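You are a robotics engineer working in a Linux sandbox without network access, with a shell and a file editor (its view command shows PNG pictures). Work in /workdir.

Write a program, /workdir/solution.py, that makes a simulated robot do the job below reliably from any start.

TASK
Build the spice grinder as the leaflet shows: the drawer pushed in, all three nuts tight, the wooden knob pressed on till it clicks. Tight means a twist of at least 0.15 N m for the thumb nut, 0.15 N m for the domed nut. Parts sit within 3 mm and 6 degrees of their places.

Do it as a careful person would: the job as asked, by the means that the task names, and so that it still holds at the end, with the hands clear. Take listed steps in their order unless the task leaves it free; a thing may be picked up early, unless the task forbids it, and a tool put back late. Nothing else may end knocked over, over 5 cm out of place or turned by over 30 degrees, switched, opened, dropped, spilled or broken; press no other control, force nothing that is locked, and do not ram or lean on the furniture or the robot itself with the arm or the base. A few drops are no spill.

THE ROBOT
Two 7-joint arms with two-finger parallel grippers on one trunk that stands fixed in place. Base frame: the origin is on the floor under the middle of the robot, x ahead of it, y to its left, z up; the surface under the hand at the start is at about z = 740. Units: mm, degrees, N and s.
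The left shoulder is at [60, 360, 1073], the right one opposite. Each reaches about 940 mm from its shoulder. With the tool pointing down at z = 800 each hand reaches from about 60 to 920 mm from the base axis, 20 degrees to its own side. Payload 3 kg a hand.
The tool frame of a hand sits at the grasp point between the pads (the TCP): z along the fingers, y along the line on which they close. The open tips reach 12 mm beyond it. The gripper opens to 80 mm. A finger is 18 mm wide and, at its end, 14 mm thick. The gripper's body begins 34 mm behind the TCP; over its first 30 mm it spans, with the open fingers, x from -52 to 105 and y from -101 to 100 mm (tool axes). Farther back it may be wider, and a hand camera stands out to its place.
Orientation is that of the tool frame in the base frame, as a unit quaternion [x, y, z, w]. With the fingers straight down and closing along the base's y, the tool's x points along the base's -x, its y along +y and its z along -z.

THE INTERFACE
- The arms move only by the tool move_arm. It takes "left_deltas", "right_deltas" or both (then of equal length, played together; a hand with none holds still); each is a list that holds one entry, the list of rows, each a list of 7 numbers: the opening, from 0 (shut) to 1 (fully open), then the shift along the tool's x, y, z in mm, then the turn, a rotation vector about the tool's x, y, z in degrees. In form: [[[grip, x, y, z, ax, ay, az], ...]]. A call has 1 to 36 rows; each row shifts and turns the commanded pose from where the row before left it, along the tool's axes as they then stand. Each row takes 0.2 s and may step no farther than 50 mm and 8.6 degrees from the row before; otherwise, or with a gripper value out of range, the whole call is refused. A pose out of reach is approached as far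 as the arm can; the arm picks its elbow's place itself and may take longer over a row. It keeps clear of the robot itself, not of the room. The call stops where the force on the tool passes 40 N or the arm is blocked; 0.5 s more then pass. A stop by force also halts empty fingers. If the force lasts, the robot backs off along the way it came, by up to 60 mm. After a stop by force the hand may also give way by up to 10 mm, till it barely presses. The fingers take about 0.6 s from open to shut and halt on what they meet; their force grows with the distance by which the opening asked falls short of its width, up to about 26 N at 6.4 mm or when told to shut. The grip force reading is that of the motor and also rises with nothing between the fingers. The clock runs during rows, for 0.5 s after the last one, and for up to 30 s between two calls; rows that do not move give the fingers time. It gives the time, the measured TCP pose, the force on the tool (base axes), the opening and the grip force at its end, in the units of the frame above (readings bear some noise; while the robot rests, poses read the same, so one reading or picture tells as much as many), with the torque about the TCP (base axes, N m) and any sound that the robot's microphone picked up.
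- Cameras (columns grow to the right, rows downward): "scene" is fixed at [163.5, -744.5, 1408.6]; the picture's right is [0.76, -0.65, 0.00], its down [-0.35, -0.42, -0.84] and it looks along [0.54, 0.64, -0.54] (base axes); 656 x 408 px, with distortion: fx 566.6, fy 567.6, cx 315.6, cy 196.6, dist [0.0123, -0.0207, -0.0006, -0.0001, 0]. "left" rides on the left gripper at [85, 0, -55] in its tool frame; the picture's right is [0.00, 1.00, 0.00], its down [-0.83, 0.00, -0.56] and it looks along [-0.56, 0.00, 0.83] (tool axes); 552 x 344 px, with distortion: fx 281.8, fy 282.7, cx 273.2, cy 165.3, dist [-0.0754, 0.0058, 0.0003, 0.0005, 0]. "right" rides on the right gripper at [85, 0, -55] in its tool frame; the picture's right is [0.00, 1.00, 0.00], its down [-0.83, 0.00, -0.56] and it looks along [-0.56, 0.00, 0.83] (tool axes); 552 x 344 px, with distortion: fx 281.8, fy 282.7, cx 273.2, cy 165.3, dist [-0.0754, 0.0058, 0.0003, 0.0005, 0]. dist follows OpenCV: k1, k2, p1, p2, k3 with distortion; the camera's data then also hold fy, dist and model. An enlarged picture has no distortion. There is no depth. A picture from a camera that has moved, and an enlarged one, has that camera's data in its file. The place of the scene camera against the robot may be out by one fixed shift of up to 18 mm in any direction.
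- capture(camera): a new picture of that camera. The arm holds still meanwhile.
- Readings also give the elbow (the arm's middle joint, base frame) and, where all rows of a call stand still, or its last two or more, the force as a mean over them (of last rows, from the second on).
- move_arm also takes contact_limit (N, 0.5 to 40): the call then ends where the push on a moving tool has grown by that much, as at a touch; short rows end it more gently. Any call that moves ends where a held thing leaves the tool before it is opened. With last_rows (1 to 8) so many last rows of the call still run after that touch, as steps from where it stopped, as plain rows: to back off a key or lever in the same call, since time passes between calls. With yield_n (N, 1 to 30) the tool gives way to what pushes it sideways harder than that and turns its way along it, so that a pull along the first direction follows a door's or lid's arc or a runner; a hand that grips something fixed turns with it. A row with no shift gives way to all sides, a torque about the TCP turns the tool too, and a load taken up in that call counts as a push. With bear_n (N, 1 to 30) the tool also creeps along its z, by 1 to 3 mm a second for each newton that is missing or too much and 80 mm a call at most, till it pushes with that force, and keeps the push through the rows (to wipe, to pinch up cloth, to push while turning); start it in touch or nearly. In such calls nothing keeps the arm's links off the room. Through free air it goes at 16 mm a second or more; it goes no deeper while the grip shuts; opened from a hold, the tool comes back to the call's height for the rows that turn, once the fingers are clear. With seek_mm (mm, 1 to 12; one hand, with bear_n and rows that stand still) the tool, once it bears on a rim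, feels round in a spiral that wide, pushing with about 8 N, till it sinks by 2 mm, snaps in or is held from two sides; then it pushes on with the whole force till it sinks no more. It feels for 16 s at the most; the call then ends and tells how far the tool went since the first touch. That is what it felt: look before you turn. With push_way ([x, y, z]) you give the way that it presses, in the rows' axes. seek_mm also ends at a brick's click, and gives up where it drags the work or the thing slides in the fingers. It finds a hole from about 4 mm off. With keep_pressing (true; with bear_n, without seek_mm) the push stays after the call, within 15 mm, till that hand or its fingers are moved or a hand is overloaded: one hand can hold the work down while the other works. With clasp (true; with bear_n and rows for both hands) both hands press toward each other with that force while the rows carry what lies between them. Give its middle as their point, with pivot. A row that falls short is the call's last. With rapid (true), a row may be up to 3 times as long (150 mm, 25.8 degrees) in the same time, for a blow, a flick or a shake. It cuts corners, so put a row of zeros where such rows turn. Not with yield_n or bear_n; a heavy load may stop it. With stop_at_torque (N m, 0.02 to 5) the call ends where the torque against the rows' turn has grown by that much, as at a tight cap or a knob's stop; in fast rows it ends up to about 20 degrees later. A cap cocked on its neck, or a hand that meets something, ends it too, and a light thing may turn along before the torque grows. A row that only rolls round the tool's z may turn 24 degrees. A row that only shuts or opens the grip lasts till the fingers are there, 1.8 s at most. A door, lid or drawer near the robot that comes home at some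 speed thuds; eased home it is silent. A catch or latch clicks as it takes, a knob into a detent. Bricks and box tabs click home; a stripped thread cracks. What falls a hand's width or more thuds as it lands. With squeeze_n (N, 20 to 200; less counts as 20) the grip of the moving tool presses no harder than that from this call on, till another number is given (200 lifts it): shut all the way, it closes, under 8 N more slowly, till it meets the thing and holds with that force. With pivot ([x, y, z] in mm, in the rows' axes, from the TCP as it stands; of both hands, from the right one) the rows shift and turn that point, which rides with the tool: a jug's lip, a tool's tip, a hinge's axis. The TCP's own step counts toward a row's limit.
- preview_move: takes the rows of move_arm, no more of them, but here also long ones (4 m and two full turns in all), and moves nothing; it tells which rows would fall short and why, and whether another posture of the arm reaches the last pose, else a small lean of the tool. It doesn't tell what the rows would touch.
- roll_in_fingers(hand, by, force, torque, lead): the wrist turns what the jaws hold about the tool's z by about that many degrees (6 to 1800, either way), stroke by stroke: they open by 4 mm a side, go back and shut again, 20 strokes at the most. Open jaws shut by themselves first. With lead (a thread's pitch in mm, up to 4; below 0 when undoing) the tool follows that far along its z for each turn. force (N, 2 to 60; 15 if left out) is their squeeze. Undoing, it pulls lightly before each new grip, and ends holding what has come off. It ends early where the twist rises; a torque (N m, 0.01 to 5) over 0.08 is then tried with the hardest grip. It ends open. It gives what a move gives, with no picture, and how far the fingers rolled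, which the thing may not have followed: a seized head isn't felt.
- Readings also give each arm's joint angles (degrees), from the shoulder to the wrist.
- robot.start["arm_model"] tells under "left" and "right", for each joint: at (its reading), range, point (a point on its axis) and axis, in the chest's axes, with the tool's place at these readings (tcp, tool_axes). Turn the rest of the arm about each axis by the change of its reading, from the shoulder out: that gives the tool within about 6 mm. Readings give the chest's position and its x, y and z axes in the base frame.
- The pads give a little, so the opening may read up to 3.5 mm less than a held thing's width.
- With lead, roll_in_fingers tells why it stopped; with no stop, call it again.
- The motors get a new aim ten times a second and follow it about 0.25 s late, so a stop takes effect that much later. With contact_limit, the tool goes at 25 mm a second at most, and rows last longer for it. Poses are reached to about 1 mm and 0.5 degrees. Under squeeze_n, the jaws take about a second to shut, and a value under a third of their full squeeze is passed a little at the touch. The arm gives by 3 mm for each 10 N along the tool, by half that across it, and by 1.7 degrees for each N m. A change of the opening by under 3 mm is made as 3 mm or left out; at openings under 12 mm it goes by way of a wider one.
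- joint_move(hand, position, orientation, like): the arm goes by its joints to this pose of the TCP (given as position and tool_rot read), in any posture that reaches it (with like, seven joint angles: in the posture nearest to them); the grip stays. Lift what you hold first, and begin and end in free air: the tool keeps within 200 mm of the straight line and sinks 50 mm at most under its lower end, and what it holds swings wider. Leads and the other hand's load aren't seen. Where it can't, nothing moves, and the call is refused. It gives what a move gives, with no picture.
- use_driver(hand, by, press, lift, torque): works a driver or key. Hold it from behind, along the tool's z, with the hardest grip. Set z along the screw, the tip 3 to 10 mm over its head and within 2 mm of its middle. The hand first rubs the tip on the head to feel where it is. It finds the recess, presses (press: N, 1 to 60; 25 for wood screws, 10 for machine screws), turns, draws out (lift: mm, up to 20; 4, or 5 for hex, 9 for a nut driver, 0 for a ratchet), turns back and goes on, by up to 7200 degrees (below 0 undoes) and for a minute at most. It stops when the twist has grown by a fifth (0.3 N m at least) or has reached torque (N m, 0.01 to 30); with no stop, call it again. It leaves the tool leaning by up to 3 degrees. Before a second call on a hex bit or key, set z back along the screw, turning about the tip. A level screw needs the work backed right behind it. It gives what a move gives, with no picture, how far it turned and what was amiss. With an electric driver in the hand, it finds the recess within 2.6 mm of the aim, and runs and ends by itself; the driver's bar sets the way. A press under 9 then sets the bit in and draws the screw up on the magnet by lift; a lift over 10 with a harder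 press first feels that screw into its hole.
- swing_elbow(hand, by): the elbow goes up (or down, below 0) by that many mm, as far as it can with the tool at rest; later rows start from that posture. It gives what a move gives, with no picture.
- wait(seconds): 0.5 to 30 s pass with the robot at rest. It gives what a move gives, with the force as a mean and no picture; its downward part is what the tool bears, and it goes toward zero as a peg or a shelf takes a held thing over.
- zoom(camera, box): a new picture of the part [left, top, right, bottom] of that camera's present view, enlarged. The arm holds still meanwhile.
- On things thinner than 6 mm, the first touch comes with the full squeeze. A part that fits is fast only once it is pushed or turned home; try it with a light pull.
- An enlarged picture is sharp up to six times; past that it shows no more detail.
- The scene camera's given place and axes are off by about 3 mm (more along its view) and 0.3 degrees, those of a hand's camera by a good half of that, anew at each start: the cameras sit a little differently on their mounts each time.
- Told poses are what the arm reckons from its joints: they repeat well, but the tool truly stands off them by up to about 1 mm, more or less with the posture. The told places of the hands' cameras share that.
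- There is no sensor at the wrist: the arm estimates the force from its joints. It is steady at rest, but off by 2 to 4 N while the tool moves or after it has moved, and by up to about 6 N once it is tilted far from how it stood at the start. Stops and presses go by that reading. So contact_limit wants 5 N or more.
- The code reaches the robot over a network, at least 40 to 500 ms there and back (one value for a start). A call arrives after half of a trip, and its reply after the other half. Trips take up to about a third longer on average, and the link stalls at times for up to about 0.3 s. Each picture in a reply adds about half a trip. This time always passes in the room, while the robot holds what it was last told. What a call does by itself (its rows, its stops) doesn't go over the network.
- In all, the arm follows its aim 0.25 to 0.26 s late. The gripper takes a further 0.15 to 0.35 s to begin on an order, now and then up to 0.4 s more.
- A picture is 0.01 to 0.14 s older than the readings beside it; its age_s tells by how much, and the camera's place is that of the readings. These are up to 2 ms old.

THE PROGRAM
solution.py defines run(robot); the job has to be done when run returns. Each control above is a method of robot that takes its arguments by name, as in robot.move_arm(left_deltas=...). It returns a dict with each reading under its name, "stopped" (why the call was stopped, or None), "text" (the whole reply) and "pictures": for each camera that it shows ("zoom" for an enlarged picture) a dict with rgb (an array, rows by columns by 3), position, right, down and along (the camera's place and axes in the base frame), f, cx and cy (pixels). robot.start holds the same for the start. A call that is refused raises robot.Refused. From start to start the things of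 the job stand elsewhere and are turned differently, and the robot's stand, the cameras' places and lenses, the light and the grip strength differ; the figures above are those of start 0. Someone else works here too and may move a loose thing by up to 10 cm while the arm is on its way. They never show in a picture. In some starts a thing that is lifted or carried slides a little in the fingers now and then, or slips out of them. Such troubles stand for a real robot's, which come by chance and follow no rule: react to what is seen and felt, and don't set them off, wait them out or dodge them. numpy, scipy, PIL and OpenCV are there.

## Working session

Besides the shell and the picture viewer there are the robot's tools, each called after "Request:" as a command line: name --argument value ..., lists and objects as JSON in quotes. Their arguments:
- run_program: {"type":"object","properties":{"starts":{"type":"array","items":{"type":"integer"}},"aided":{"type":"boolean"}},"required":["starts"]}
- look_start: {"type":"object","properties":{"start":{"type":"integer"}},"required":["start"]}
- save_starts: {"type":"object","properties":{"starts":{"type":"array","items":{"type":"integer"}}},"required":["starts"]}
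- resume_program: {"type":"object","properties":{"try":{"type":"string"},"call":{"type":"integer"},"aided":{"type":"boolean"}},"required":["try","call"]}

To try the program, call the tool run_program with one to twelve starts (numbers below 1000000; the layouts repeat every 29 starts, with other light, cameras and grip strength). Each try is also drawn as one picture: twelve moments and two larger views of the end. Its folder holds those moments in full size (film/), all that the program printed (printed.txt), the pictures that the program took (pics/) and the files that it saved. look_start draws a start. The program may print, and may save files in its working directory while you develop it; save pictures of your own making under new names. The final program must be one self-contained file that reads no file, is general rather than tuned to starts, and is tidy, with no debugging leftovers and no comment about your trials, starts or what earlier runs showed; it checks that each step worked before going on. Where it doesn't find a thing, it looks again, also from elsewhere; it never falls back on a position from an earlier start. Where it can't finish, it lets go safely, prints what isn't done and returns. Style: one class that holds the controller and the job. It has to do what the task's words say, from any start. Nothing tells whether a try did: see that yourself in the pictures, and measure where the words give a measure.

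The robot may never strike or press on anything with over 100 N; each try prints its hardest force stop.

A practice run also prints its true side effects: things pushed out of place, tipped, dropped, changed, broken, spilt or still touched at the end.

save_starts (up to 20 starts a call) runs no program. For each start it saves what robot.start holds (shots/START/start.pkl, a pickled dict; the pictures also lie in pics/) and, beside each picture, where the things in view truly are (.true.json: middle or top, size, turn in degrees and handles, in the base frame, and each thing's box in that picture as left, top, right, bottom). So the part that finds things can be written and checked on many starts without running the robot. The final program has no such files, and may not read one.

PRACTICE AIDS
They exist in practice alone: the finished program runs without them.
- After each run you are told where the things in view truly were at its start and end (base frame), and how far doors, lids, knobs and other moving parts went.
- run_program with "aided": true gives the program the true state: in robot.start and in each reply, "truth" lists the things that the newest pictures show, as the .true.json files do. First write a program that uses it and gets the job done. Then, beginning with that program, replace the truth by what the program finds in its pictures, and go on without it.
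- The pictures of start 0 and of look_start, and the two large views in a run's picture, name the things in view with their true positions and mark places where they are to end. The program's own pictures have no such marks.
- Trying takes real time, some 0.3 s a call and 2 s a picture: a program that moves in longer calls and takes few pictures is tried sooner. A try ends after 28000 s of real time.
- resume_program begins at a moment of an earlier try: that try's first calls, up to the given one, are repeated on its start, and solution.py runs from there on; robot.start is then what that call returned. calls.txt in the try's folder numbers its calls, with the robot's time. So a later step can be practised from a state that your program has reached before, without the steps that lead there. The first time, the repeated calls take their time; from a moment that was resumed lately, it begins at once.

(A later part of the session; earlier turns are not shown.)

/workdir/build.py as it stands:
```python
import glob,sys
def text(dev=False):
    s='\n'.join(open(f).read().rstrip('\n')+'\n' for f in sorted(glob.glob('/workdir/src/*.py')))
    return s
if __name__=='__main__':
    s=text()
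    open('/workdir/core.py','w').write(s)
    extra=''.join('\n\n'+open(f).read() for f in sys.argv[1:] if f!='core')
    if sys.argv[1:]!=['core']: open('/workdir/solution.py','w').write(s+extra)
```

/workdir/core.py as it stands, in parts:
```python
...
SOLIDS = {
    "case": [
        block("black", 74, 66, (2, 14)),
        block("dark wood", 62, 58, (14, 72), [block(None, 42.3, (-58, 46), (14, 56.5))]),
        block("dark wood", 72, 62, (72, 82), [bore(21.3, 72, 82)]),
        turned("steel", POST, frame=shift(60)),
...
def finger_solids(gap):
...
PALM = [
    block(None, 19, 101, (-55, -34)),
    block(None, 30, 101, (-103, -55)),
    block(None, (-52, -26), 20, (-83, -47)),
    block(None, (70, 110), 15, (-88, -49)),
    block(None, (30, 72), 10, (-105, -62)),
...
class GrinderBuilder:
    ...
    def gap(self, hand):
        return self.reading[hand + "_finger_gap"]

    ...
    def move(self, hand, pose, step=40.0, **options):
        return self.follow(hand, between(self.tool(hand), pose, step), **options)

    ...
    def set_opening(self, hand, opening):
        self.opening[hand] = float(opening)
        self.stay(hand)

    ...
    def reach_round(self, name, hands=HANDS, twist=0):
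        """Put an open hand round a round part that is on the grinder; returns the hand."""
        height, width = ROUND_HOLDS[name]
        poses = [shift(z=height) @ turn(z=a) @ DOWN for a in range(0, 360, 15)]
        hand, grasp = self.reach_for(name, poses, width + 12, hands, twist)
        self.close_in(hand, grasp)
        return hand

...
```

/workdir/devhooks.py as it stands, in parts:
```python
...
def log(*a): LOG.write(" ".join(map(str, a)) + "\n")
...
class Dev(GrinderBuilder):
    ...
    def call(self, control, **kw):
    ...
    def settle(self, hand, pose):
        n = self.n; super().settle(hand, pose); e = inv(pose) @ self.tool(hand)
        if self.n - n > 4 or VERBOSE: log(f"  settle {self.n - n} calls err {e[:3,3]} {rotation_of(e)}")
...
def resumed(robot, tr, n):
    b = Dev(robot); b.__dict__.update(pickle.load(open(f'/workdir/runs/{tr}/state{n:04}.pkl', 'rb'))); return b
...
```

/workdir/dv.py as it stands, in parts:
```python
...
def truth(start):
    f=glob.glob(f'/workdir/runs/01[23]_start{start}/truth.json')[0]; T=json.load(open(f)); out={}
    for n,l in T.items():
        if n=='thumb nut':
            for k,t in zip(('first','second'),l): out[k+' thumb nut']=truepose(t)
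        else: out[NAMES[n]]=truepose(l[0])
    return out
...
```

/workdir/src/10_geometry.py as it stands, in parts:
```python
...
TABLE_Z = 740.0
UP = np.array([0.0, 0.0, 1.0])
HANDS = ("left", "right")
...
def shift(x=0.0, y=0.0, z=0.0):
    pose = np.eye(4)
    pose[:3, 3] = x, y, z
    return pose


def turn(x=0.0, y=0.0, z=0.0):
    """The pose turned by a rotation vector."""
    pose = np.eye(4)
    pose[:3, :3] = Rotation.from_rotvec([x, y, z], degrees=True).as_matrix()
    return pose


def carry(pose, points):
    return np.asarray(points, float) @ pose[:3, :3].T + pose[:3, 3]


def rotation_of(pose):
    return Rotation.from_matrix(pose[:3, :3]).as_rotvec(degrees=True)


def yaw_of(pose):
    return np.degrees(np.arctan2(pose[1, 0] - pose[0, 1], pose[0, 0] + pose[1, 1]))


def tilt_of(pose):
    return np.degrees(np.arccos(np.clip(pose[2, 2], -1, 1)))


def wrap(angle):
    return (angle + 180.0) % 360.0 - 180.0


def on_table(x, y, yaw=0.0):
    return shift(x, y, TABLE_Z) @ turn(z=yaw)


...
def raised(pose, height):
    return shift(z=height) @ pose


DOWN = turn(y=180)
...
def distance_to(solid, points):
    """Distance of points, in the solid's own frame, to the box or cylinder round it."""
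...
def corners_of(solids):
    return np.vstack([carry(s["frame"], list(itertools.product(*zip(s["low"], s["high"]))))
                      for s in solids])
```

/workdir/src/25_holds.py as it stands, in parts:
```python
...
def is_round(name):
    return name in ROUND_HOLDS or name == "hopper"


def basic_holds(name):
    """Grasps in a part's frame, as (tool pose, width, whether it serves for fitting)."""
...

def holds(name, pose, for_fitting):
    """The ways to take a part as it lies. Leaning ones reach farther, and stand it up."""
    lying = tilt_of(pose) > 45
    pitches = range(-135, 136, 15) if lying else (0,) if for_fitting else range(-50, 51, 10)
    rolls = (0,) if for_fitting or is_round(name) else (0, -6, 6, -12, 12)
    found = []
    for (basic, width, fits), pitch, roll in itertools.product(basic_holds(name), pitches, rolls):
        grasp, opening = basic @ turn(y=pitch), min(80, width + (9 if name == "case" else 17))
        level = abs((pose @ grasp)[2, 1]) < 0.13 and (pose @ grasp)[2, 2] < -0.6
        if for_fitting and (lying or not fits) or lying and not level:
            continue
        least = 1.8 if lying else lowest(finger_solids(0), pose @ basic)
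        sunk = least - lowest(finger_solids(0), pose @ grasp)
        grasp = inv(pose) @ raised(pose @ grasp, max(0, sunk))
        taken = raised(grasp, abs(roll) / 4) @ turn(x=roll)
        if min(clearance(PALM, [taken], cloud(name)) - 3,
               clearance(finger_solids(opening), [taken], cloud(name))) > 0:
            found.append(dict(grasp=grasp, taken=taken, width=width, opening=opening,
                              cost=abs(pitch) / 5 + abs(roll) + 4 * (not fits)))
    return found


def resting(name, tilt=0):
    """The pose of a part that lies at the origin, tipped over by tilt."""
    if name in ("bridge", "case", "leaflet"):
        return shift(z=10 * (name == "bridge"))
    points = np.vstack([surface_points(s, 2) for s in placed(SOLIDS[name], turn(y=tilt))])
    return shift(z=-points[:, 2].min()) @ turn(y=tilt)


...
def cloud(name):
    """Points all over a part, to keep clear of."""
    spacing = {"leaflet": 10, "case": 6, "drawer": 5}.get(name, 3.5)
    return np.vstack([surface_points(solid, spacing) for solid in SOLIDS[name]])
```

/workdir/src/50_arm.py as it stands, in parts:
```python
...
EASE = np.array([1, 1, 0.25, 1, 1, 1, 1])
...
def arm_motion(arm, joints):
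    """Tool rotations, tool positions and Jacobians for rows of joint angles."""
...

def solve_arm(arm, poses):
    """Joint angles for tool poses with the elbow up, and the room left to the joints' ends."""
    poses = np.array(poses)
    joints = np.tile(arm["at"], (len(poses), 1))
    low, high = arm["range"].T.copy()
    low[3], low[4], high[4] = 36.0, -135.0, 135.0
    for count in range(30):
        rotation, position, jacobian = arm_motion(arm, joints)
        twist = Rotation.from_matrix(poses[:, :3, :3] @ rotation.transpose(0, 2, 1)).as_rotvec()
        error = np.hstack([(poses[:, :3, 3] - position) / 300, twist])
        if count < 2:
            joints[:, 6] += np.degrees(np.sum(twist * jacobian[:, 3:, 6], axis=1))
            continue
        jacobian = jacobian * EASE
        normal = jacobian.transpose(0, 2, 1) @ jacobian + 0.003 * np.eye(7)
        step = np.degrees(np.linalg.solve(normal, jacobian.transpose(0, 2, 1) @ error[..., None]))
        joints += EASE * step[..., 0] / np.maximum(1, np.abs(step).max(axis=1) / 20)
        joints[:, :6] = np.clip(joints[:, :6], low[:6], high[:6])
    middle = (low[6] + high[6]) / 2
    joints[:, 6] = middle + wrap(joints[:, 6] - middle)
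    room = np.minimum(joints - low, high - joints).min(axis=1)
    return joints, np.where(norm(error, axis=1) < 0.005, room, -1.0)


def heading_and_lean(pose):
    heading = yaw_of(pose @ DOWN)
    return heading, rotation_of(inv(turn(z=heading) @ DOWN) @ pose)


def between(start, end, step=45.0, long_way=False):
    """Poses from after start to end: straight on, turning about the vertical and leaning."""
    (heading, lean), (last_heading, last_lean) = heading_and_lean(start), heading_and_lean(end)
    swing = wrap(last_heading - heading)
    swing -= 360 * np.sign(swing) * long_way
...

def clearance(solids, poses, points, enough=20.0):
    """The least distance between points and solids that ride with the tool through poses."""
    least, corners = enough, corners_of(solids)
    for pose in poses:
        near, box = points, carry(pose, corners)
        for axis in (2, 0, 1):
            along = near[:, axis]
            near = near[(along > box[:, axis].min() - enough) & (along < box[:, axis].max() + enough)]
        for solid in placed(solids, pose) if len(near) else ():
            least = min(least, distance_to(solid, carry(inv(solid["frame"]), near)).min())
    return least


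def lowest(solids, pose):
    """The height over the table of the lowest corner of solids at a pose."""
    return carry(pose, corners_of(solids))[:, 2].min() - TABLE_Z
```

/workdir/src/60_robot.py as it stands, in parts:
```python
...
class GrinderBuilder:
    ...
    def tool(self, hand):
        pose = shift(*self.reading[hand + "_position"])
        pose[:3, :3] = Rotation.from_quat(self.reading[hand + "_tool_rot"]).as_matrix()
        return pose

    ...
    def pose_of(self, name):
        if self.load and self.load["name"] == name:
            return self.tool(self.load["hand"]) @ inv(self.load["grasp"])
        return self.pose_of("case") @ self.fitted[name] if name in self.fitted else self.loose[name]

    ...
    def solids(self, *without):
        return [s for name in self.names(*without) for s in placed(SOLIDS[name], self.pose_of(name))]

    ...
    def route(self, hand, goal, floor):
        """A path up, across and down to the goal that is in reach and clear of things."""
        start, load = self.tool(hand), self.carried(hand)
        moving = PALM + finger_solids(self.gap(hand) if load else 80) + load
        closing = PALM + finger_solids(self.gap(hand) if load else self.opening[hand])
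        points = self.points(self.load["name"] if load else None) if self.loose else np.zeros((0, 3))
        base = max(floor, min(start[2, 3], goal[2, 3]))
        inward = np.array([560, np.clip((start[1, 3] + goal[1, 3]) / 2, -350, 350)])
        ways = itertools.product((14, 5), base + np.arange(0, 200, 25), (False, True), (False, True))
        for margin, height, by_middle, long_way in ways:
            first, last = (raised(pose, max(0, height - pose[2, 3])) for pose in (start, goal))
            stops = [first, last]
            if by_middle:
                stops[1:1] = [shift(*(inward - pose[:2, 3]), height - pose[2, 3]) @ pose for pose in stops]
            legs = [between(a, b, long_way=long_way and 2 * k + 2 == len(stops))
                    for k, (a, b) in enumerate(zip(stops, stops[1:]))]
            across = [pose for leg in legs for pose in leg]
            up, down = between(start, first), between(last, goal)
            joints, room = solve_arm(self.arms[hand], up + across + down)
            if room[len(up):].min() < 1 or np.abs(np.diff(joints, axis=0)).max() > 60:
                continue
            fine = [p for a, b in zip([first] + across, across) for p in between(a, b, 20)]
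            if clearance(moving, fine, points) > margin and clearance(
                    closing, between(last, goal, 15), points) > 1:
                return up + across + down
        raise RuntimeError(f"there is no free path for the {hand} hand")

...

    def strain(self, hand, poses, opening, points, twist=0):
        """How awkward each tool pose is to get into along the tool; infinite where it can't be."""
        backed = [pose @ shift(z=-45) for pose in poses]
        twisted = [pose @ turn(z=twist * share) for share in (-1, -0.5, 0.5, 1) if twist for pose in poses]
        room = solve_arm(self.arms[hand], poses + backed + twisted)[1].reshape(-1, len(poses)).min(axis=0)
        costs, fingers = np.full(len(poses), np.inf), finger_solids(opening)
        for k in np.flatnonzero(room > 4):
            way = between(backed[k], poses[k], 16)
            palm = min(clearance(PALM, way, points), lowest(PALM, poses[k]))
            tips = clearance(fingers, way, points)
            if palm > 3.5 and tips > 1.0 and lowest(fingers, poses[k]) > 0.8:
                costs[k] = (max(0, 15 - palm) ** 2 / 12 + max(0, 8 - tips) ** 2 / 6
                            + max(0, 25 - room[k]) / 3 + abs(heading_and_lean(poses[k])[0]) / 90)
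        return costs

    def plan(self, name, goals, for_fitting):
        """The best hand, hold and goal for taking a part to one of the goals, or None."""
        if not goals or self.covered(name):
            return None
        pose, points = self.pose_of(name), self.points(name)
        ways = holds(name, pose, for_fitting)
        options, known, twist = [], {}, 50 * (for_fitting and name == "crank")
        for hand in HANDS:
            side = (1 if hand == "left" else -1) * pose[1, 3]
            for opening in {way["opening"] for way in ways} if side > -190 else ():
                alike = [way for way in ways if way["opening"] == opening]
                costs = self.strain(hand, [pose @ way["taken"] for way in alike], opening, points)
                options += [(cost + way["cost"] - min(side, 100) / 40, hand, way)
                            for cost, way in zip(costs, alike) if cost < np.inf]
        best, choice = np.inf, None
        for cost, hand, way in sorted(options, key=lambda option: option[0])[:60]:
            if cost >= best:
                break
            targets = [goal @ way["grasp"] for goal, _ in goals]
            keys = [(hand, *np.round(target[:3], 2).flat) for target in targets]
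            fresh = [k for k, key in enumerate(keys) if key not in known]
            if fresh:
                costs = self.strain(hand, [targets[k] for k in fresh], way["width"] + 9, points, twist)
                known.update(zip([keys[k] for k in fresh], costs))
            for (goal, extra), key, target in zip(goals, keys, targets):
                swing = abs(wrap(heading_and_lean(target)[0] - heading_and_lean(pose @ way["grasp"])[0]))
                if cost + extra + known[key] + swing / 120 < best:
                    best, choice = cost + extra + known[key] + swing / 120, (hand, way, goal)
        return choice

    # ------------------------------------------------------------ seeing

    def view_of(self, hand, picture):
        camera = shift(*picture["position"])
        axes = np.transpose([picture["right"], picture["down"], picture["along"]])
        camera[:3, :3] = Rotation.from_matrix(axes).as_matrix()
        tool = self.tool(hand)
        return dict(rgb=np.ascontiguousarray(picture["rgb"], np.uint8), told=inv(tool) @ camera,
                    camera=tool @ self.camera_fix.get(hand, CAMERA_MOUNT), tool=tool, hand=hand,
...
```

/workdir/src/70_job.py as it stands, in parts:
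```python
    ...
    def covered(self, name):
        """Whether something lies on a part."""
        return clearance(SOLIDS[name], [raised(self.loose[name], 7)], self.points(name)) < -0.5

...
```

```bash
cd /workdir; python - <<'E'
p='src/50_arm.py'; s=open(p).read()
old=s[s.index("def solve_arm"):s.index("def heading_and_lean")]
new='''def solve_arm(arm, poses):
    """Joint angles for tool poses with the elbow up, and the room left to the joints' ends."""
    poses = np.array(poses)
    joints, busy = np.tile(arm["at"], (len(poses), 1)), np.arange(len(poses))
    low, high = arm["range"].T.copy()
    low[3], low[4], high[4] = 36.0, -135.0, 135.0
    for count in range(30):
        rotation, position, jacobian = arm_motion(arm, joints[busy])
        twist = Rotation.from_matrix(poses[busy, :3, :3] @ rotation.transpose(0, 2, 1)).as_rotvec()
        if count < 2:
            joints[:, 6] += np.degrees(np.sum(twist * jacobian[:, 3:, 6], axis=1))
            continue
        error = np.hstack([(poses[busy, :3, 3] - position) / 300, twist])
        off = norm(error, axis=1) > 0.004
        busy, error, jacobian = busy[off], error[off], jacobian[off] * EASE
        if not len(busy):
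            break
        normal = jacobian.transpose(0, 2, 1) @ jacobian + 0.003 * np.eye(7)
        step = np.degrees(np.linalg.solve(normal, jacobian.transpose(0, 2, 1) @ error[..., None]))
        joints[busy] += EASE * step[..., 0] / np.maximum(1, np.abs(step).max(axis=1) / 20)
        joints[:, :6] = np.clip(joints[:, :6], low[:6], high[:6])
    middle = (low[6] + high[6]) / 2
    joints[:, 6] = middle + wrap(joints[:, 6] - middle)
    room = np.minimum(joints - low, high - joints).min(axis=1)
    room[busy] = -1.0
    return joints, room


def heading_of(pose):
    return yaw_of(pose @ DOWN)


'''
s=s.replace(old,new)
s=s.replace("    heading = yaw_of(pose @ DOWN)\n    return heading,","    heading = heading_of(pose)\n    return heading,")
old=s[s.index("def clearance"):s.index("def lowest")]
new='''def swept(solids, distance):
    """The room that a hand's solids take up as it comes in along the tool."""
    return [dict(solid, low=solid["low"] - distance * UP) for solid in solids]


def within(points, corners, margin):
    """The points that lie in the box round some corners."""
    for axis, low, high in zip((2, 1, 0), corners.min(axis=0)[::-1], corners.max(axis=0)[::-1]):
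        points = points[(points[:, axis] > low - margin) & (points[:, axis] < high + margin)]
    return points


def clearances(solids, poses, points, enough=16.0):
    """For each tool pose, the least distance between points and solids that ride with it."""
    corners, frames = corners_of(solids), [inv(solid["frame"]) for solid in solids]
    boxes = [carry(pose, corners) for pose in poses]
    points, least = within(points, np.vstack(boxes), enough), np.full(len(poses), enough)
    for k, (pose, box) in enumerate(zip(poses, boxes)):
        near = within(carry(inv(pose), within(points, box, enough)), corners, enough)
        for solid, frame in zip(solids, frames) if len(near) else ():
            least[k] = min(least[k], distance_to(solid, carry(frame, near)).min())
    return least


'''
s=s.replace(old,new)
s=s.replace('''def lowest(solids, pose):
    """The height over the table of the lowest corner of solids at a pose."""
    return carry(pose, corners_of(solids))[:, 2].min() - TABLE_Z''','''def lowest(solids, poses):
    """For each pose, the height over the table of the lowest corner of solids."""
    rows = np.array(poses)[:, 2]
    return (rows[:, :3] @ corners_of(solids).T).min(axis=1) + rows[:, 3] - TABLE_Z''')
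open(p,'w').write(s)

p='src/25_holds.py'; s=open(p).read()
old=s[s.index("def holds("):s.index("def resting")]
new='''def holds(name, pose, for_fitting):
    """The ways to take a part as it lies. Leaning ones reach farther, and stand it up."""
    lie = turn(z=-yaw_of(pose)) @ shift(*-pose[:2, 3]) @ pose if tilt_of(pose) > 3 else on_table(0, 0)
    return holds_as_it_lies(name, tuple(lie.round(4).flat), for_fitting)


@functools.cache
def holds_as_it_lies(name, lie, for_fitting):
    pose, tips = np.reshape(lie, (4, 4)), finger_solids(0)
    lying = tilt_of(pose) > 45
    pitches = range(-135, 136, 15) if lying else (0,) if for_fitting else range(-50, 51, 10)
    rolls = (0,) if for_fitting or is_round(name) else (0, -6, 6, -12, 12)
    found = []
    for (basic, width, fits), pitch, roll in itertools.product(basic_holds(name), pitches, rolls):
        grasp, opening = basic @ turn(y=pitch), min(80, width + (9 if name == "case" else 17))
        level = abs((pose @ grasp)[2, 1]) < 0.13 and (pose @ grasp)[2, 2] < -0.6
        if for_fitting and (lying or not fits) or lying and not level:
            continue
        upright, leaning = lowest(tips, [pose @ basic, pose @ grasp])
        grasp = inv(pose) @ raised(pose @ grasp, max(0, (1.8 if lying else upright) - leaning))
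        taken = raised(grasp, abs(roll) / 4) @ turn(x=roll)
        if min(clearances(PALM, [taken], cloud(name)) - 3,
               clearances(finger_solids(opening), [taken], cloud(name))) > 0:
            found.append(dict(grasp=grasp, taken=taken, width=width, opening=opening,
                              cost=abs(pitch) / 5 + abs(roll) + 4 * (not fits)))
    return found


'''
s=s.replace(old,new); open(p,'w').write(s)

p='src/60_robot.py'; s=open(p).read()
s=s.replace('''            if clearance(moving, fine, points) > margin and clearance(
                    closing, between(last, goal, 15), points) > 1:''','''            if (clearances(moving, fine, points).min() > margin
                    and clearances(closing, between(last, goal, 15), points).min() > 1):''')
old=s[s.index("    def strain("):s.index("    # ------------------------------------------------------------ seeing")]
new='''    def strain(self, hand, poses, opening, points, twist=0):
        """How awkward each tool pose is to get into along the tool; infinite where it can't be."""
        fingers, costs = finger_solids(opening), np.full(len(poses), np.inf)
        changes = [np.eye(4), shift(z=-45)] + [turn(z=twist * k / 2) for k in (-2, -1, 1, 2) if twist]
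        room = solve_arm(self.arms[hand], [pose @ change for change in changes for pose in poses])[1]
        room = room.reshape(-1, len(poses)).min(axis=0)
        good = np.flatnonzero((room > 4) & (lowest(fingers, poses) > 0.8))
        if len(good):
            poses = np.array(poses)[good]
            palm = np.minimum(clearances(swept(PALM, 45), poses, points), lowest(PALM, poses))
            tips = clearances(swept(fingers, 45), poses, points)
            cost = (np.maximum(0, 15 - palm) ** 2 / 12 + np.maximum(0, 8 - tips) ** 2 / 6
                    + np.maximum(0, 25 - room[good]) / 3 + [abs(heading_of(p)) / 90 for p in poses])
            costs[good] = np.where((palm > 3.5) & (tips > 1.0), cost, np.inf)
        return costs

    def takers(self, name, ways):
        """The (cost, hand, hold) in which a part can be taken, roughly from the easiest on."""
        pose, points = self.pose_of(name), self.points(name)
        for level in sorted({way["cost"] // 4 for way in ways}):
            options = []
            for hand, side in zip(HANDS, (pose[1, 3], -pose[1, 3])):
                for opening in {way["opening"] for way in ways} if side > -190 else ():
                    alike = [w for w in ways if (w["opening"], w["cost"] // 4) == (opening, level)]
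                    costs = self.strain(hand, [pose @ w["taken"] for w in alike], opening, points) if alike else ()
                    options += [(cost + way["cost"] - min(side, 100) / 40, hand, way)
                                for cost, way in zip(costs, alike) if cost < np.inf]
            yield level * 4, sorted(options, key=lambda option: option[0])[:16]

    def plan(self, name, goals, for_fitting):
        """The best hand, hold and goal for taking a part to one of the goals, or None."""
        if not goals or self.covered(name):
            return None
        pose, points = self.pose_of(name), self.points(name)
        known, twist = {}, 50 * (for_fitting and name == "crank")
        best, choice, least = np.inf, None, min(extra for _, extra in goals)
        for level, options in self.takers(name, holds(name, pose, for_fitting)):
            for cost, hand, way in options:
                if cost + least + 1 >= best:
                    break
                targets = [goal @ way["grasp"] for goal, _ in goals]
                keys = [(hand, *np.round(target[:3], 2).flat) for target in targets]
                fresh = [k for k, key in enumerate(keys) if key not in known]
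                if fresh:
                    costs = self.strain(hand, [targets[k] for k in fresh], way["width"] + 9, points, twist)
                    known.update(zip([keys[k] for k in fresh], costs))
                for (goal, extra), key, target in zip(goals, keys, targets):
                    swing = abs(wrap(heading_of(target) - heading_of(pose @ way["grasp"])))
                    if cost + extra + known[key] + swing / 120 < best:
                        best, choice = cost + extra + known[key] + swing / 120, (hand, way, goal)
            if best < level + least + 6:
                break
        return choice

'''
s=s.replace(old,new); open(p,'w').write(s)
p='src/70_job.py'; s=open(p).read()
s=s.replace("return clearance(SOLIDS[name], [raised(self.loose[name], 7)], self.points(name)) < -0.5","return clearances(SOLIDS[name], [raised(self.loose[name], 7)], self.points(name))[0] < -0.5")
open(p,'w').write(s)
E
grep -n "clearance(\|lowest(" src/*; python build.py core; OMP_NUM_THREADS=1 timeout 500 python -m cProfile -o p.out dry.py 1; python -c "
import pstats; pstats.Stats('p.out').sort_stats('cumtime').print_stats(22)" | tail -26 | cut -c1-130
```

```text
src/25_holds.py:80:        upright, leaning = lowest(tips, [pose @ basic, pose @ grasp])
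src/50_arm.py:105:def lowest(solids, poses):
src/60_robot.py:160:        good = np.flatnonzero((room > 4) & (lowest(fingers, poses) > 0.8))
src/60_robot.py:163:            palm = np.minimum(clearances(swept(PALM, 45), poses, points), lowest(PALM, poses))
1 OK 32s 276 second nut:r>[480, -240] domed nut:l>[440, 100] knob:r[0, -20]>[480, -140] case:r>[620, 0]@-165 bushing:l[0, 30]>[740, 160]

   ncalls  tottime  percall  cumtime  percall filename:lineno(function)
    389/1    0.003    0.000   32.095   32.095 {built-in method builtins.exec}
        1    0.000    0.000   32.095   32.095 dry.py:1(<module>)
        1    0.000    0.000   31.640   31.640 dry.py:35(dry)
        1    0.001    0.001   24.462   24.462 /workdir/core.py:1349(station_case)
      311    0.261    0.001   21.887    0.070 /workdir/core.py:965(plan)
     1080    0.112    0.000   19.122    0.018 /workdir/core.py:936(strain)
       85    0.000    0.000   17.840    0.210 /workdir/core.py:1281(think_fitting)
       44    0.002    0.000   17.279    0.393 /workdir/core.py:1269(think_move)
        8    0.000    0.000   15.978    1.997 /workdir/core.py:1336(rehearse)
     1450    1.682    0.001   13.504    0.009 /workdir/core.py:706(solve_arm)
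      267    0.008    0.000   11.498    0.043 /workdir/core.py:1252(plan_fitting)
      661    0.056    0.000   11.339    0.017 /workdir/core.py:952(takers)
     7860    0.342    0.000   11.027    0.001 /workdir/core.py:766(clearances)
    17641    2.808    0.000    8.494    0.000 /workdir/core.py:692(arm_motion)
       10    0.000    0.000    5.571    0.557 /workdir/core.py:1444(fit_part)
       53    0.001    0.000    5.171    0.098 /workdir/core.py:925(travel)
       53    0.020    0.000    5.096    0.096 /workdir/core.py:898(route)
   260514    2.936    0.000    4.952    0.000 /workdir/core.py:192(distance_to)
       13    0.003    0.000    4.784    0.368 /workdir/core.py:1258(places_to_fit_from)
    86218    3.352    0.000    3.967    0.000 /workdir/core.py:759(within)
       11    0.000    0.000    3.643    0.331 /workdir/core.py:1393(lower)
```

```bash
cd /workdir; cp dry.py dry_.py; (OMP_NUM_THREADS=1 python dry.py 0 2 3 4 5 6 7 8 9 10 11 12 13 14 15 16 17 18 19 > d1.txt 2>&1 &); sleep 2; cat e1.py; python build.py devhooks.py e1.py; ls runs | tail -5
```

```text
VERBOSE=False
def run(robot):
    b=resumed(robot,'024_start1',216); b.loose['crank']=b.loose['crank']@shift(-44)
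    b.devrun(first='second thumb nut')
021_start1
022_start1
023_start1
024_start1
025_start1
```

Request:
resume_program --try "024_start1" --call 216 --aided true

```text
start 1: the program ran to its end; ended at 904 s after 141 calls; force stops 0; side effects: none; picture: runs/026_start1/film.png
truly, at the start (base frame, mm): spice grinder case middle [707.0, 21.0, 813.0], turned -96.0 degrees; grinder drawer middle [674.0, 173.0, 762.0], turned -89.0 degrees; grinding ring middle [474.0, 0.0, 751.0], turned 90.0 degrees; cone shaft middle [759.0, 292.0, 791.0], turned -108.0 degrees; copper hopper middle [505.0, 264.0, 761.0], turned 15.0 degrees; iron bridge middle [729.0, -166.0, 754.0], turned -102.0 degrees; white bushing middle [835.0, 12.0, 747.0], turned -68.0 degrees; notched collar middle [745.0, -362.0, 744.0], turned 55.0 degrees; red crank middle [596.0, -285.0, 752.0], turned 74.0 degrees; thumb nut middle [529.0, -314.0, 747.0], turned 17.0 degrees; thumb nut middle [579.0, -118.0, 747.0], turned 94.0 degrees; domed nut middle [546.0, 50.0, 749.0], turned 24.0 degrees; wooden knob middle [504.0, -146.0, 754.0], turned -142.0 degrees; grinder parts rest middle [702.0, -160.0, 745.0], turned -102.0 degrees; leaflet middle [909.0, -348.0, 873.0], turned -90.0 degrees
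truly, at the end (base frame, mm): spice grinder case middle [697.0, 40.0, 813.0], turned -137.0 degrees; grinder drawer middle [682.0, 56.0, 776.0], turned -137.0 degrees; grinding ring middle [697.0, 41.0, 821.0], turned 88.0 degrees; cone shaft middle [697.0, 40.0, 861.0], turned -108.0 degrees; copper hopper middle [697.0, 42.0, 843.0], turned 13.0 degrees; iron bridge middle [697.0, 40.0, 868.0], turned -137.0 degrees; white bushing middle [835.0, 12.0, 747.0], turned -68.0 degrees; notched collar middle [745.0, -362.0, 744.0], turned 55.0 degrees; red crank middle [596.0, -285.0, 752.0], turned 74.0 degrees; thumb nut middle [653.0, -1.0, 879.0], turned 78.0 degrees; domed nut middle [546.0, 50.0, 749.0], turned 24.0 degrees; wooden knob middle [504.0, -146.0, 754.0], turned -142.0 degrees; grinder parts rest middle [702.0, -160.0, 745.0], turned -102.0 degrees
second thumb nut: the second thumb nut is not where it was
bushing: the bushing is out of reach
bushing: the bushing is out of reach
bushing: the bushing is out of reach
bushing: the bushing is out of reach
bushing: the bushing is out of reach
```

```bash
cd /workdir; cut -c1-260 runs/026_start1/log.txt | head -90; cat d1.txt
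```

```text
== second thumb nut (call 216, 427 s, real 0)
 pick second thumb nut right at [ 579. -118.  755.] heading 0 lean [-0. -0. -0.]
  see #220 second thumb nut: FAIL q0.01 c0.00 [ 578.72 -116.68  740.21] y0.00 t0.01 moved(tool) [0.49 1.6  0.02] [-0.  0.  0.] true-err [10.71 62.32  0.21] yaw 96.0 tilt 0
!! second thumb nut: the second thumb nut is not where it was
 RECOVER 
 survey {'leafle': (913.0, -345.0, -90), 'case': (699.0, 40.0, -135), 'rest': (702.0, -160.0, 78), 'crank': (584.0, -327.0, 73), 'knob': (489.0, -157.0, 38), 'collar': (745.0, -362.0, 0), 'bushin': (834.0, 12.0, 0), 'second': (568.0, -179.0, 0), 'domed ': (546
 pick second thumb nut right at [ 568. -179.  755.] heading 0 lean [-0.  0.  0.]
  see #240 second thumb nut: OK q0.60 c0.69 [ 568.75 -178.2   740.1 ] y-0.00 t0.06 moved(tool) [-1.1   0.58 -0.11] [-0.   -0.06  0.  ] true-err [0.74 0.8  0.1 ] yaw 96.0 tilt 0
   #245 463s r {'contact_limit': 10} p[568.8, -178.1, 756.1] F[-0.2, -0.1, -0.3] gap 40.3  
  gap 23.0
 put down [519.93 -40.   740.  ] y0.00 t0.00
  see #249 second thumb nut: OK q0.51 c0.64 [519.6  -39.34 757.71] y-0.23 t0.61 moved(tool) [0.34 0.1  0.19] [-0.38 -0.2   0.  ] true-err [0.6  0.59 0.71] yaw 96.0 tilt 1
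   #251 470s r {'contact_limit': 6} p[520.7, -40.2, 755.7] F[-0.7, -0.2, 0.8] gap 23.0 stopped in row 5 (right hand): the force on the tool changed by as much as was asked; the  
 pick second thumb nut left at [520. -40. 755.] heading 0 lean [0. 0. 0.]
  see #258 second thumb nut: OK q0.58 c0.68 [519.39 -40.89 739.68] y0.23 t0.04 moved(tool) [ 0.93 -0.67  0.32] [ 0.03 -0.02 -0.  ] true-err [-0.61 -0.89 -0.32] yaw 96.0 tilt 0
   #260 485s l {'contact_limit': 10} p[518.5, -40.4, 754.7] F[-0.4, -1.1, -0.3] gap 39.7  
  gap 22.7
  see #265 case: OK q0.81 c0.43 [698.79  39.44 739.23] y-135.48 t0.13 moved(tool) [ 0.09 -0.26  1.37] [0.06 0.09 0.28] true-err [-0.33 -0.43 -0.27] yaw -135.0 tilt 0
  see #266 second thumb nut: OK q0.55 c0.64 [743.23  81.4  930.84] y-0.01 t2.51 moved(tool) [-2.03  0.01 -3.54] [ 0.06 -2.48  0.  ] true-err [1.93 0.36 2.83] yaw 96.0 tilt 0
  see #269 case: OK q0.84 c0.50 [698.96  39.15 739.02] y-135.47 t0.24 moved(tool) [-0.18 -0.29  0.21] [ 0.12 -0.03  0.  ] true-err [-0.19 -0.58 -0.48] yaw -135.0 tilt 0
  see #270 second thumb nut: OK q0.60 c0.62 [739.02  81.83 891.17] y-0.46 t2.77 moved(tool) [2.15 0.07 3.28] [0.04 3.05 0.  ] true-err [ 0.36 -0.13  0.17] yaw 96.0 tilt 2
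   #273 497s l {'contact_limit': 6} p[741.4, 82.0, 892.7] F[0.1, 0.8, -0.4] gap 22.7 stopped in row 6 (left hand): the force on the tool changed by as much as was asked; the c 
  see #276 case: OK q0.84 c0.44 [698.62  39.29 738.7 ] y-135.45 t0.22 moved(tool) [0.34 0.14 0.31] [ 0.    0.06 -0.03] true-err [-0.45 -0.43 -0.8 ] yaw -135.0 tilt 0
  see #277 second thumb nut: OK q0.63 c0.64 [741.58  82.18 876.94] y-0.45 t0.13 moved(tool) [-0.34  0.27 -0.35] [-0.13 -0.04  0.  ] true-err [-0.44  0.19 -1.06] yaw 97.0 tilt 0
  sighted second thumb nut True [-60.43   0.04 138.35] y135.00 t0.14
== tighten second (call 277, 500 s, real 39)
  see #279 case: OK q0.86 c0.46 [698.96  39.5  738.42] y-135.44 t0.26 moved(tool) [-0.34  0.21  0.28] [ 0.04  0.   -0.01] true-err [-0.11 -0.17 -1.08] yaw -135.0 tilt 0
  see #280 second thumb nut: OK q0.62 c0.63 [741.85  82.33 877.08] y-0.44 t0.14 moved(tool) [ 0.06 -0.16 -0.45] [-0.13 -0.04  0.  ] true-err [-0.17  0.33 -0.92] yaw 97.0 tilt 0
  sighted second thumb nut True [-60.27   0.12 138.8 ] y135.00 t0.27
   #283 506s l {'contact_limit': 10} p[742.0, 82.2, 891.6] F[0.3, 0.4, -0.3] gap 34.9  
   #284 574s l {'by': 1800, 'force': 15, 'torque': 0.3, 'lead': 1.0} p[742.5, 81.4, 890.7] F[1.5, 1.7, -0.9] gap 36.8  fingers rolled: 1130.0 | strokes: 7
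   #285 635s l {'by': 1800, 'force': 15, 'torque': 0.3, 'lead': 1.0} p[741.8, 82.1, 889.7] F[1.2, -0.7, -1.0] gap 34.9  fingers rolled: 900.0 | strokes: 6
   #286 672s l {'by': 1800, 'force': 15, 'torque': 0.3, 'lead': 1.0} p[741.8, 82.2, 889.7] F[0.3, 0.6, -1.7] gap 34.6 the twist at the wrist rose to the torque asked for fingers rolled: 231.0 | strokes: 4
   #287 684s l {'by': 1800, 'force': 15, 'torque': 0.3, 'lead': 1.0} p[741.7, 81.9, 889.8] F[-0.1, 0.3, -0.3] gap 35.2 the twist at the wrist rose to the torque asked for fingers rolled: 2.0 | strokes: 2
  see #289 case: OK q0.66 c0.55 [698.57  39.5  738.17] y-135.14 t0.19 moved(tool) [-0.18 -0.35  0.26] [ 0.13  0.02 -0.3 ] true-err [-0.37 -0.27 -1.33] yaw -135.0 tilt 0
  see #290 second thumb nut: OK q0.62 c0.66 [741.64  81.91 870.85] y-0.14 t0.43 moved(tool) [-0.33  0.33 -0.85] [ 0.34 -0.35 -0.  ] true-err [-0.31 -1.08 -1.15] yaw 0.0 tilt 0
  sighted second thumb nut True [-60.07   0.54 132.85] y135.00 t0.39
== tighten first (call 290, 685 s, real 143)
  see #292 case: OK q0.70 c0.66 [699.59  40.25 737.91] y-135.45 t0.08 moved(tool) [-1.25 -0.18  0.26] [-0.04 -0.12  0.31] true-err [ 0.58  0.35 -1.59] yaw -135.0 tilt 0
  see #293 first thumb nut: OK q0.61 c0.73 [657.22  -1.05 870.29] y44.55 t0.20 moved(tool) [0.28 0.4  0.8 ] [-0.05  0.42 -0.  ] true-err [ 0.25  0.96 -2.71] yaw -78.0 tilt 0
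  sighted first thumb nut True [ 59.27  -0.15 132.33] y-180.00 t0.20
   #295 694s l {'contact_limit': 10} p[657.3, -1.5, 885.3] F[1.3, 0.5, 0.3] gap 35.2  
   #296 713s l {'by': 1800, 'force': 15, 'torque': 0.3, 'lead': 1.0} p[656.3, -2.2, 884.6] F[-0.3, 0.0, -0.1] gap 36.2 the twist at the wrist rose to the torque asked for fingers rolled: 169.0 | strokes: 3
   #297 746s l {'by': 1800, 'force': 15, 'torque': 0.3, 'lead': 1.0} p[656.1, -1.8, 885.5] F[0.1, 0.5, -1.0] gap 35.2 the twist at the wrist rose to the torque asked for fingers rolled: 289.0 | strokes: 4
   #298 804s l {'by': 1800, 'force': 15, 'torque': 0.3, 'lead': 1.0} p[653.6, -1.9, 886.6] F[1.5, 0.3, -2.0] gap 34.9 the twist at the wrist rose to the torque asked for fingers rolled: 415.0 | strokes: 7
   #299 832s l {'by': 1800, 'force': 15, 'torque': 0.3, 'lead': 1.0} p[652.7, -1.3, 887.3] F[0.8, 0.1, -1.0] gap 34.9 the twist at the wrist rose to the torque asked for fingers rolled: 198.0 | strokes: 4
   #300 845s l {'by': 1800, 'force': 15, 'torque': 0.3, 'lead': 1.0} p[652.8, -1.4, 887.2] F[0.4, 0.1, -0.8] gap 34.9 the twist at the wrist rose to the torque asked for fingers rolled: 2.0 | strokes: 2
  see #302 case: OK q0.84 c0.49 [696.89  39.38 738.54] y-136.88 t0.11 moved(tool) [ 1.65 -2.31 -0.63] [-0.08 -0.07  1.42] true-err [-0.23 -0.54 -0.96] yaw -137.0 tilt 0
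  see #303 first thumb nut: OK q0.63 c0.62 [653.01  -1.31 871.68] y43.12 t0.25 moved(tool) [ 0.01 -0.51 -1.17] [0.1  0.09 0.  ] true-err [ 0.04 -0.3  -0.32] yaw 78.0 tilt 0
  sighted first thumb nut True [ 59.78  -0.05 133.17] y-180.00 t0.33
== bushing (call 303, 846 s, real 232)
!! bushing: the bushing is out of reach
 RECOVER 
 survey {'leafle': (913.0, -344.0, -90), 'case': (697.0, 39.0, -137), 'rest': (702.0, -160.0, 78), 'crank': (585.0, -327.0, 73), 'knob': (490.0, -157.0, 39), 'collar': (745.0, -362.0, 0), 'bushin': (834.0, 12.0, 0), 'domed ': (546.0, 50.0, 0)}
!! bushing: the bushing is out of reach
 RECOVER 
 survey {'leafle': (913.0, -344.0, -90), 'case': (697.0, 39.0, -137), 'rest': (702.0, -160.0, 78), 'crank': (585.0, -328.0, 73), 'knob': (489.0, -157.0, 38), 'collar': (745.0, -362.0, 0), 'bushin': (835.0, 12.0, 0), 'domed ': (546.0, 50.0, 0)}
!! bushing: the bushing is out of reach
 RECOVER 
 survey {'leafle': (913.0, -344.0, -90), 'case': (697.0, 39.0, -137), 'rest': (702.0, -160.0, 78), 'crank': (585.0, -327.0, 73), 'knob': (490.0, -157.0, 38), 'collar': (745.0, -362.0, 0), 'bushin': (835.0, 12.0, 0), 'domed ': (546.0, 49.0, 0)}
!! bushing: the bushing is out of reach
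 RECOVER 
 survey {'leafle': (913.0, -344.0, -90), 'case': (697.0, 38.0, -137), 'rest': (702.0, -160.0, 78), 'crank': (585.0, -327.0, 73), 'knob': (489.0, -157.0, 38), 'collar': (745.0, -362.0, 0), 'bushin': (834.0, 12.0, 0), 'domed ': (546.0, 49.0, 0)}
!! bushing: the bushing is out of reach
0 OK 10s 269 domed nut:l[0, -10]>[440, -160] case:l>[680, 20]@-150 crank:r[0, 10]>[496, -260]@0 collar:r>[520, -100] knob:r[0, 50]>[440, -40]
2 OK 22s 263 ring:l>[680, 280] case:l>[640, 100]@-150 drawer:r[0, -30]>[661, -341]@-135 knob:r[0, -20]>[580, -100]
3 OK 9s 264 ring:l[0, -20]>[740, 300] case:r>[700, -20]@-150 second nut:r[0, -10]>[480, 80] knob:r[0, 50]>[580, -300]
4 OK 7s 244 drawer:l>[481, 359]@-135 case:l[0, -10]>[680, 60]@-90 knob:r[0, 50]>[460, -200]
5 OK 9s 253 drawer:l>[741, 180]@-75 case:l>[560, 100]@-60 bridge:r[0, 10]>[520, -320]@180 knob:r[0, 50]>[700, -260]
6 OK 10s 274 collar:r>[500, -100] case:l>[560, 60]@-120 drawer:l[0, -20]>[441, -300]@-105 domed nut:r[0, -10]>[720, 0] knob:r[0, -20]>[660, -340]
7 OK 13s 267 knob:l[0, 50]>[600, -260] case:l>[560, -40]@-75 shaft:l[0, -30]>[740, 160] crank:l>[531, 129]@135
8 OK 11s 274 drawer:l>[721, 440]@-105 case:l>[620, 40]@-105 ring:l[0, -10]>[740, 380] second nut:r[0, -10]>[600, -120] domed nut:r[0, 40]>[740, -100] knob:r[0, 50]>[620, -200]
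9 OK 9s 268 drawer:r>[521, -440]@-105 case:l[12, -10]>[620, 40]@-45 domed nut:r[0, -10]>[740, -140] knob:r[0, 50]>[460, -300]
10 OK 10s 270 case:r>[620, 0]@-45 drawer:l[0, 10]>[481, 220]@-75 ring:r[0, -10]>[440, -60] knob:r[0, -20]>[580, -280]
11 OK 12s 279 second nut:l>[460, -60] case:l>[560, 80]@-105 bridge:r[12, 0]>[740, -420]@180 bushing:l[0, -10]>[700, 0] knob:r[0, -20]>[440, -180]
12 OK 13s 264 case:l[0, 10]>[700, 80]@-90 ring:l[0, -20]>[560, 240] second nut:r>[680, -80] crank:r>[529, -269]@-45 knob:r[0, 50]>[560, -80]
13 OK 9s 250 case:r>[620, -40]@-165 ring:r[0, 40]>[520, 120] knob:r[0, -20]>[740, -180]
14 OK 7s 251 second nut:l>[480, -40] case:l>[680, 20]@-120 knob:r[0, 50]>[600, -200]
15 OK 14s 284 case:l>[700, 80]@-135 drawer:l[0, 10]>[481, 440]@-75 ring:l[0, -20]>[560, 220] bridge:r[12, -10]>[740, -340]@180 crank:l[0, 10]>[771, 351]@-135 knob:r[0, -20]>[680, -200]
16 FAIL crank: there is no free path for the left hand 28s 170 case:l>[640, 100]@-135 ring:l[0, -10]>[740, 320] crank:l[0, 40]>[496, -200]@0
17 OK 19s 255 collar:r[0, -10]>[460, 40] knob:r[0, -20]>[480, -60] case:l>[680, 0]@-165 crank:l[0, -20]>[696, 220]@0
18 OK 9s 258 case:l>[580, 60]@-105 bushing:l[0, 40]>[740, 180] knob:r[0, 50]>[480, -160]
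19 OK 11s 243 case:r>[640, 20]@-150 ring:r[0, 40]>[560, -180] knob:r[0, 50]>[580, -280]
```

View /workdir/runs/026_start1/film.png

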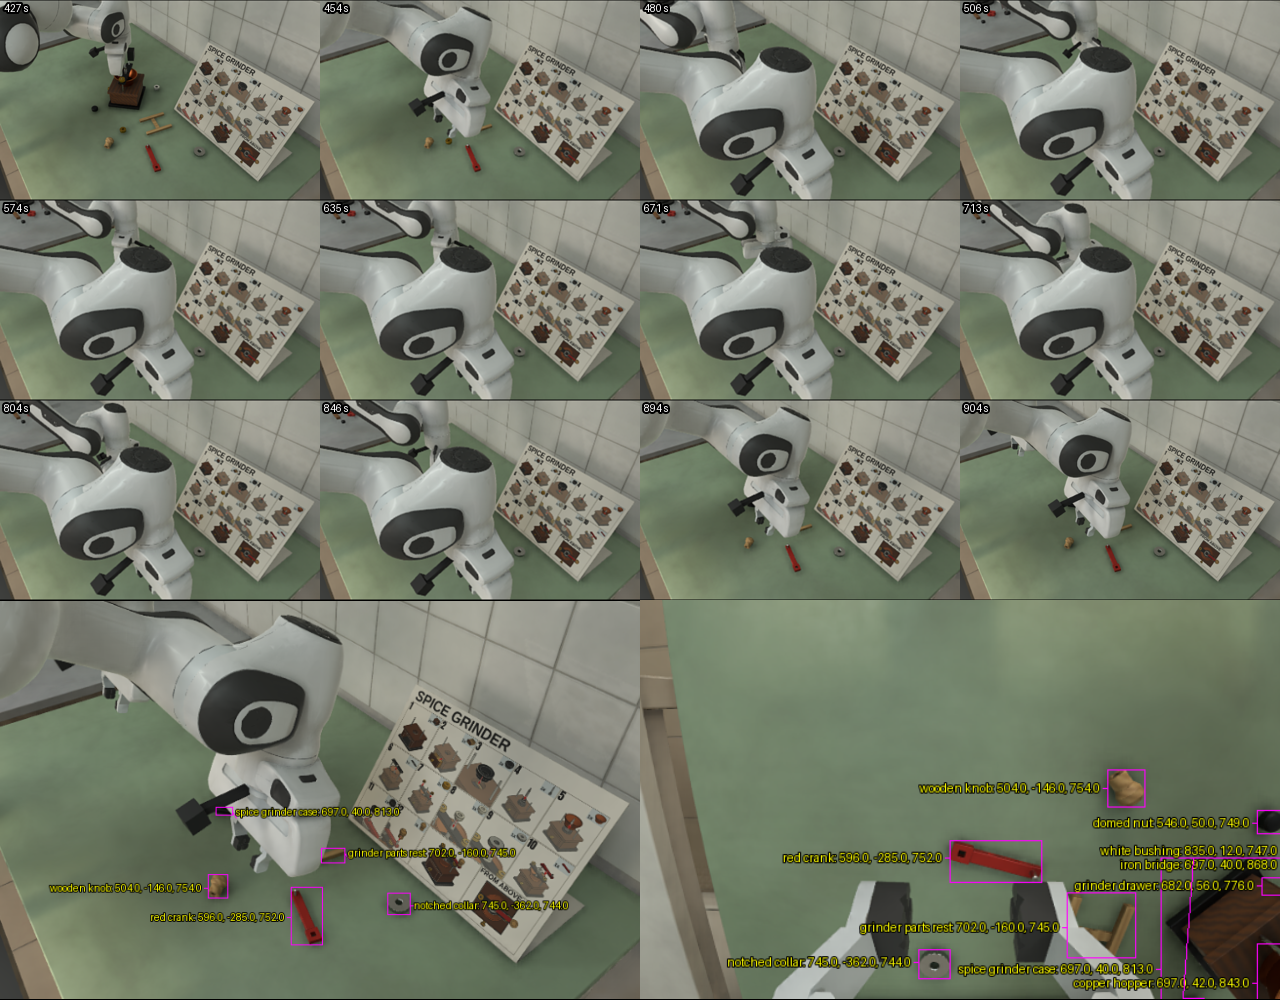

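```bash
cd /workdir; ls runs/026_start1/*.pkl | grep state; cat > e1.py <<'E'
VERBOSE=False
def nuts(b,hand):
    b.call('capture',camera=hand)
    return [(t['centre'],t['yaw']) for t in b.truth.get('thumb nut',[])], b.truth['case'][0]['yaw']
def run(robot):
    b=resumed(robot,'026_start1',290); name='first thumb nut'
    hand=b.reach_round(name,twist=60)
    log(b.reading[hand+'_joint angles'])
    P=b.tool(hand)
    for stroke in range(4):
        b.set_opening(hand,36); b.move(hand,P@turn(z=-55)); b.settle(hand,P@turn(z=-55))
        b.call('wait',seconds=0.5); log('open',b.reading[hand+'_wrist_torque'],b.reading[hand+'_wrist_force'])
        b.set_opening(hand,0); b.call('wait',seconds=0.5); log('shut',b.reading[hand+'_wrist_torque'],b.reading[hand+'_wrist_force'],b.gap(hand),b.reading[hand+'_finger_force'])
        for k in range(11):
            b.call('move_arm',**{hand+'_deltas':[[[0,0,0,0,0,0,5]]*2]})
            log(stroke,k,round(rotation_of(inv(P)@b.tool(hand))[2],1),b.reading[hand+'_wrist_torque'],b.reading[hand+'_wrist_force'],b.gap(hand),nuts(b,hand) if k%2==0 else '')
E
python build.py devhooks.py e1.py
```

```text
runs/026_start1/state0216.pkl
runs/026_start1/state0277.pkl
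runs/026_start1/state0290.pkl
runs/026_start1/state0303.pkl
```

Request:
resume_program --try "026_start1" --call 290 --aided true

```text
start 1: the program crashed; ended at 702 s after 14 calls; force stops 0; side effects: none; picture: runs/027_start1/film.png
truly, at the start (base frame, mm): spice grinder case middle [707.0, 21.0, 813.0], turned -96.0 degrees; grinder drawer middle [674.0, 173.0, 762.0], turned -89.0 degrees; grinding ring middle [474.0, 0.0, 751.0], turned 90.0 degrees; cone shaft middle [759.0, 292.0, 791.0], turned -108.0 degrees; copper hopper middle [505.0, 264.0, 761.0], turned 15.0 degrees; iron bridge middle [729.0, -166.0, 754.0], turned -102.0 degrees; white bushing middle [835.0, 12.0, 747.0], turned -68.0 degrees; notched collar middle [745.0, -362.0, 744.0], turned 55.0 degrees; red crank middle [596.0, -285.0, 752.0], turned 74.0 degrees; thumb nut middle [529.0, -314.0, 747.0], turned 17.0 degrees; thumb nut middle [579.0, -118.0, 747.0], turned 94.0 degrees; domed nut middle [546.0, 50.0, 749.0], turned 24.0 degrees; wooden knob middle [504.0, -146.0, 754.0], turned -142.0 degrees; grinder parts rest middle [702.0, -160.0, 745.0], turned -102.0 degrees; leaflet middle [909.0, -348.0, 873.0], turned -90.0 degrees
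truly, at the end (base frame, mm): spice grinder case middle [699.0, 40.0, 813.0], turned -135.0 degrees; grinder drawer middle [684.0, 56.0, 776.0], turned -135.0 degrees; grinding ring middle [699.0, 41.0, 821.0], turned 89.0 degrees; cone shaft middle [699.0, 41.0, 861.0], turned -107.0 degrees; copper hopper middle [699.0, 42.0, 843.0], turned 14.0 degrees; iron bridge middle [699.0, 41.0, 868.0], turned -135.0 degrees; white bushing middle [835.0, 12.0, 747.0], turned -68.0 degrees; notched collar middle [745.0, -362.0, 744.0], turned 55.0 degrees; red crank middle [596.0, -285.0, 752.0], turned 74.0 degrees; thumb nut middle [657.0, -2.0, 880.0], turned -78.0 degrees; thumb nut middle [742.0, 83.0, 879.0], turned 0.0 degrees; wooden knob middle [504.0, -146.0, 754.0], turned -142.0 degrees; grinder parts rest middle [702.0, -160.0, 745.0], turned -102.0 degrees; leaflet middle [909.0, -348.0, 873.0], turned -90.0 degrees
Traceback (most recent call last):
  File "solution.py", line 1767, in run
    b.call('wait',seconds=0.5); log('open',b.reading[hand+'_wrist_torque'],b.reading[hand+'_wrist_force'])
    ~~~~~~^^^^^^^^^^^^^^^^^^^^
  File "solution.py", line 1698, in call
    hs = [kw['hand']] if 'hand' in kw else [h for h in HANDS if h + '_deltas' in kw]; h = hs[0]
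                                                                                          ~~^^^
IndexError: list index out of range
```

```bash
cd /workdir; cut -c1-200 runs/027_start1/log.txt | head -90
```

```text
  see #292 case: OK q0.67 c0.64 [699.1   40.16 738.1 ] y-135.35 t0.10 moved(tool) [-0.52  0.66  0.06] [-0.08 -0.06  0.21] true-err [ 0.08  0.29 -1.4 ] yaw -135.0 tilt 0
  see #293 first thumb nut: OK q0.59 c0.69 [657.    -2.32 871.41] y44.64 t0.82 moved(tool) [ 0.27 -1.08 -0.11] [ 0.8  -0.35  0.01] true-err [-0.07 -0.24 -1.59] yaw -78.0 tilt 0
  sighted first thumb nut True [ 59.95   0.83 133.24] y180.00 t0.73
   #298 696s l {'contact_limit': 10} p[656.2, -1.5, 885.9] F[0.5, -0.4, 0.2] gap 35.2  
[28.5, 38.2, 3.4, 90.7, -3.2, 51.2, 32.9]
```

```bash
cd /workdir; sed -i 's/h = hs\[0\]/h = (hs + ["left"])[0]/' devhooks.py; python build.py devhooks.py e1.py
```

```text
(no output)
```

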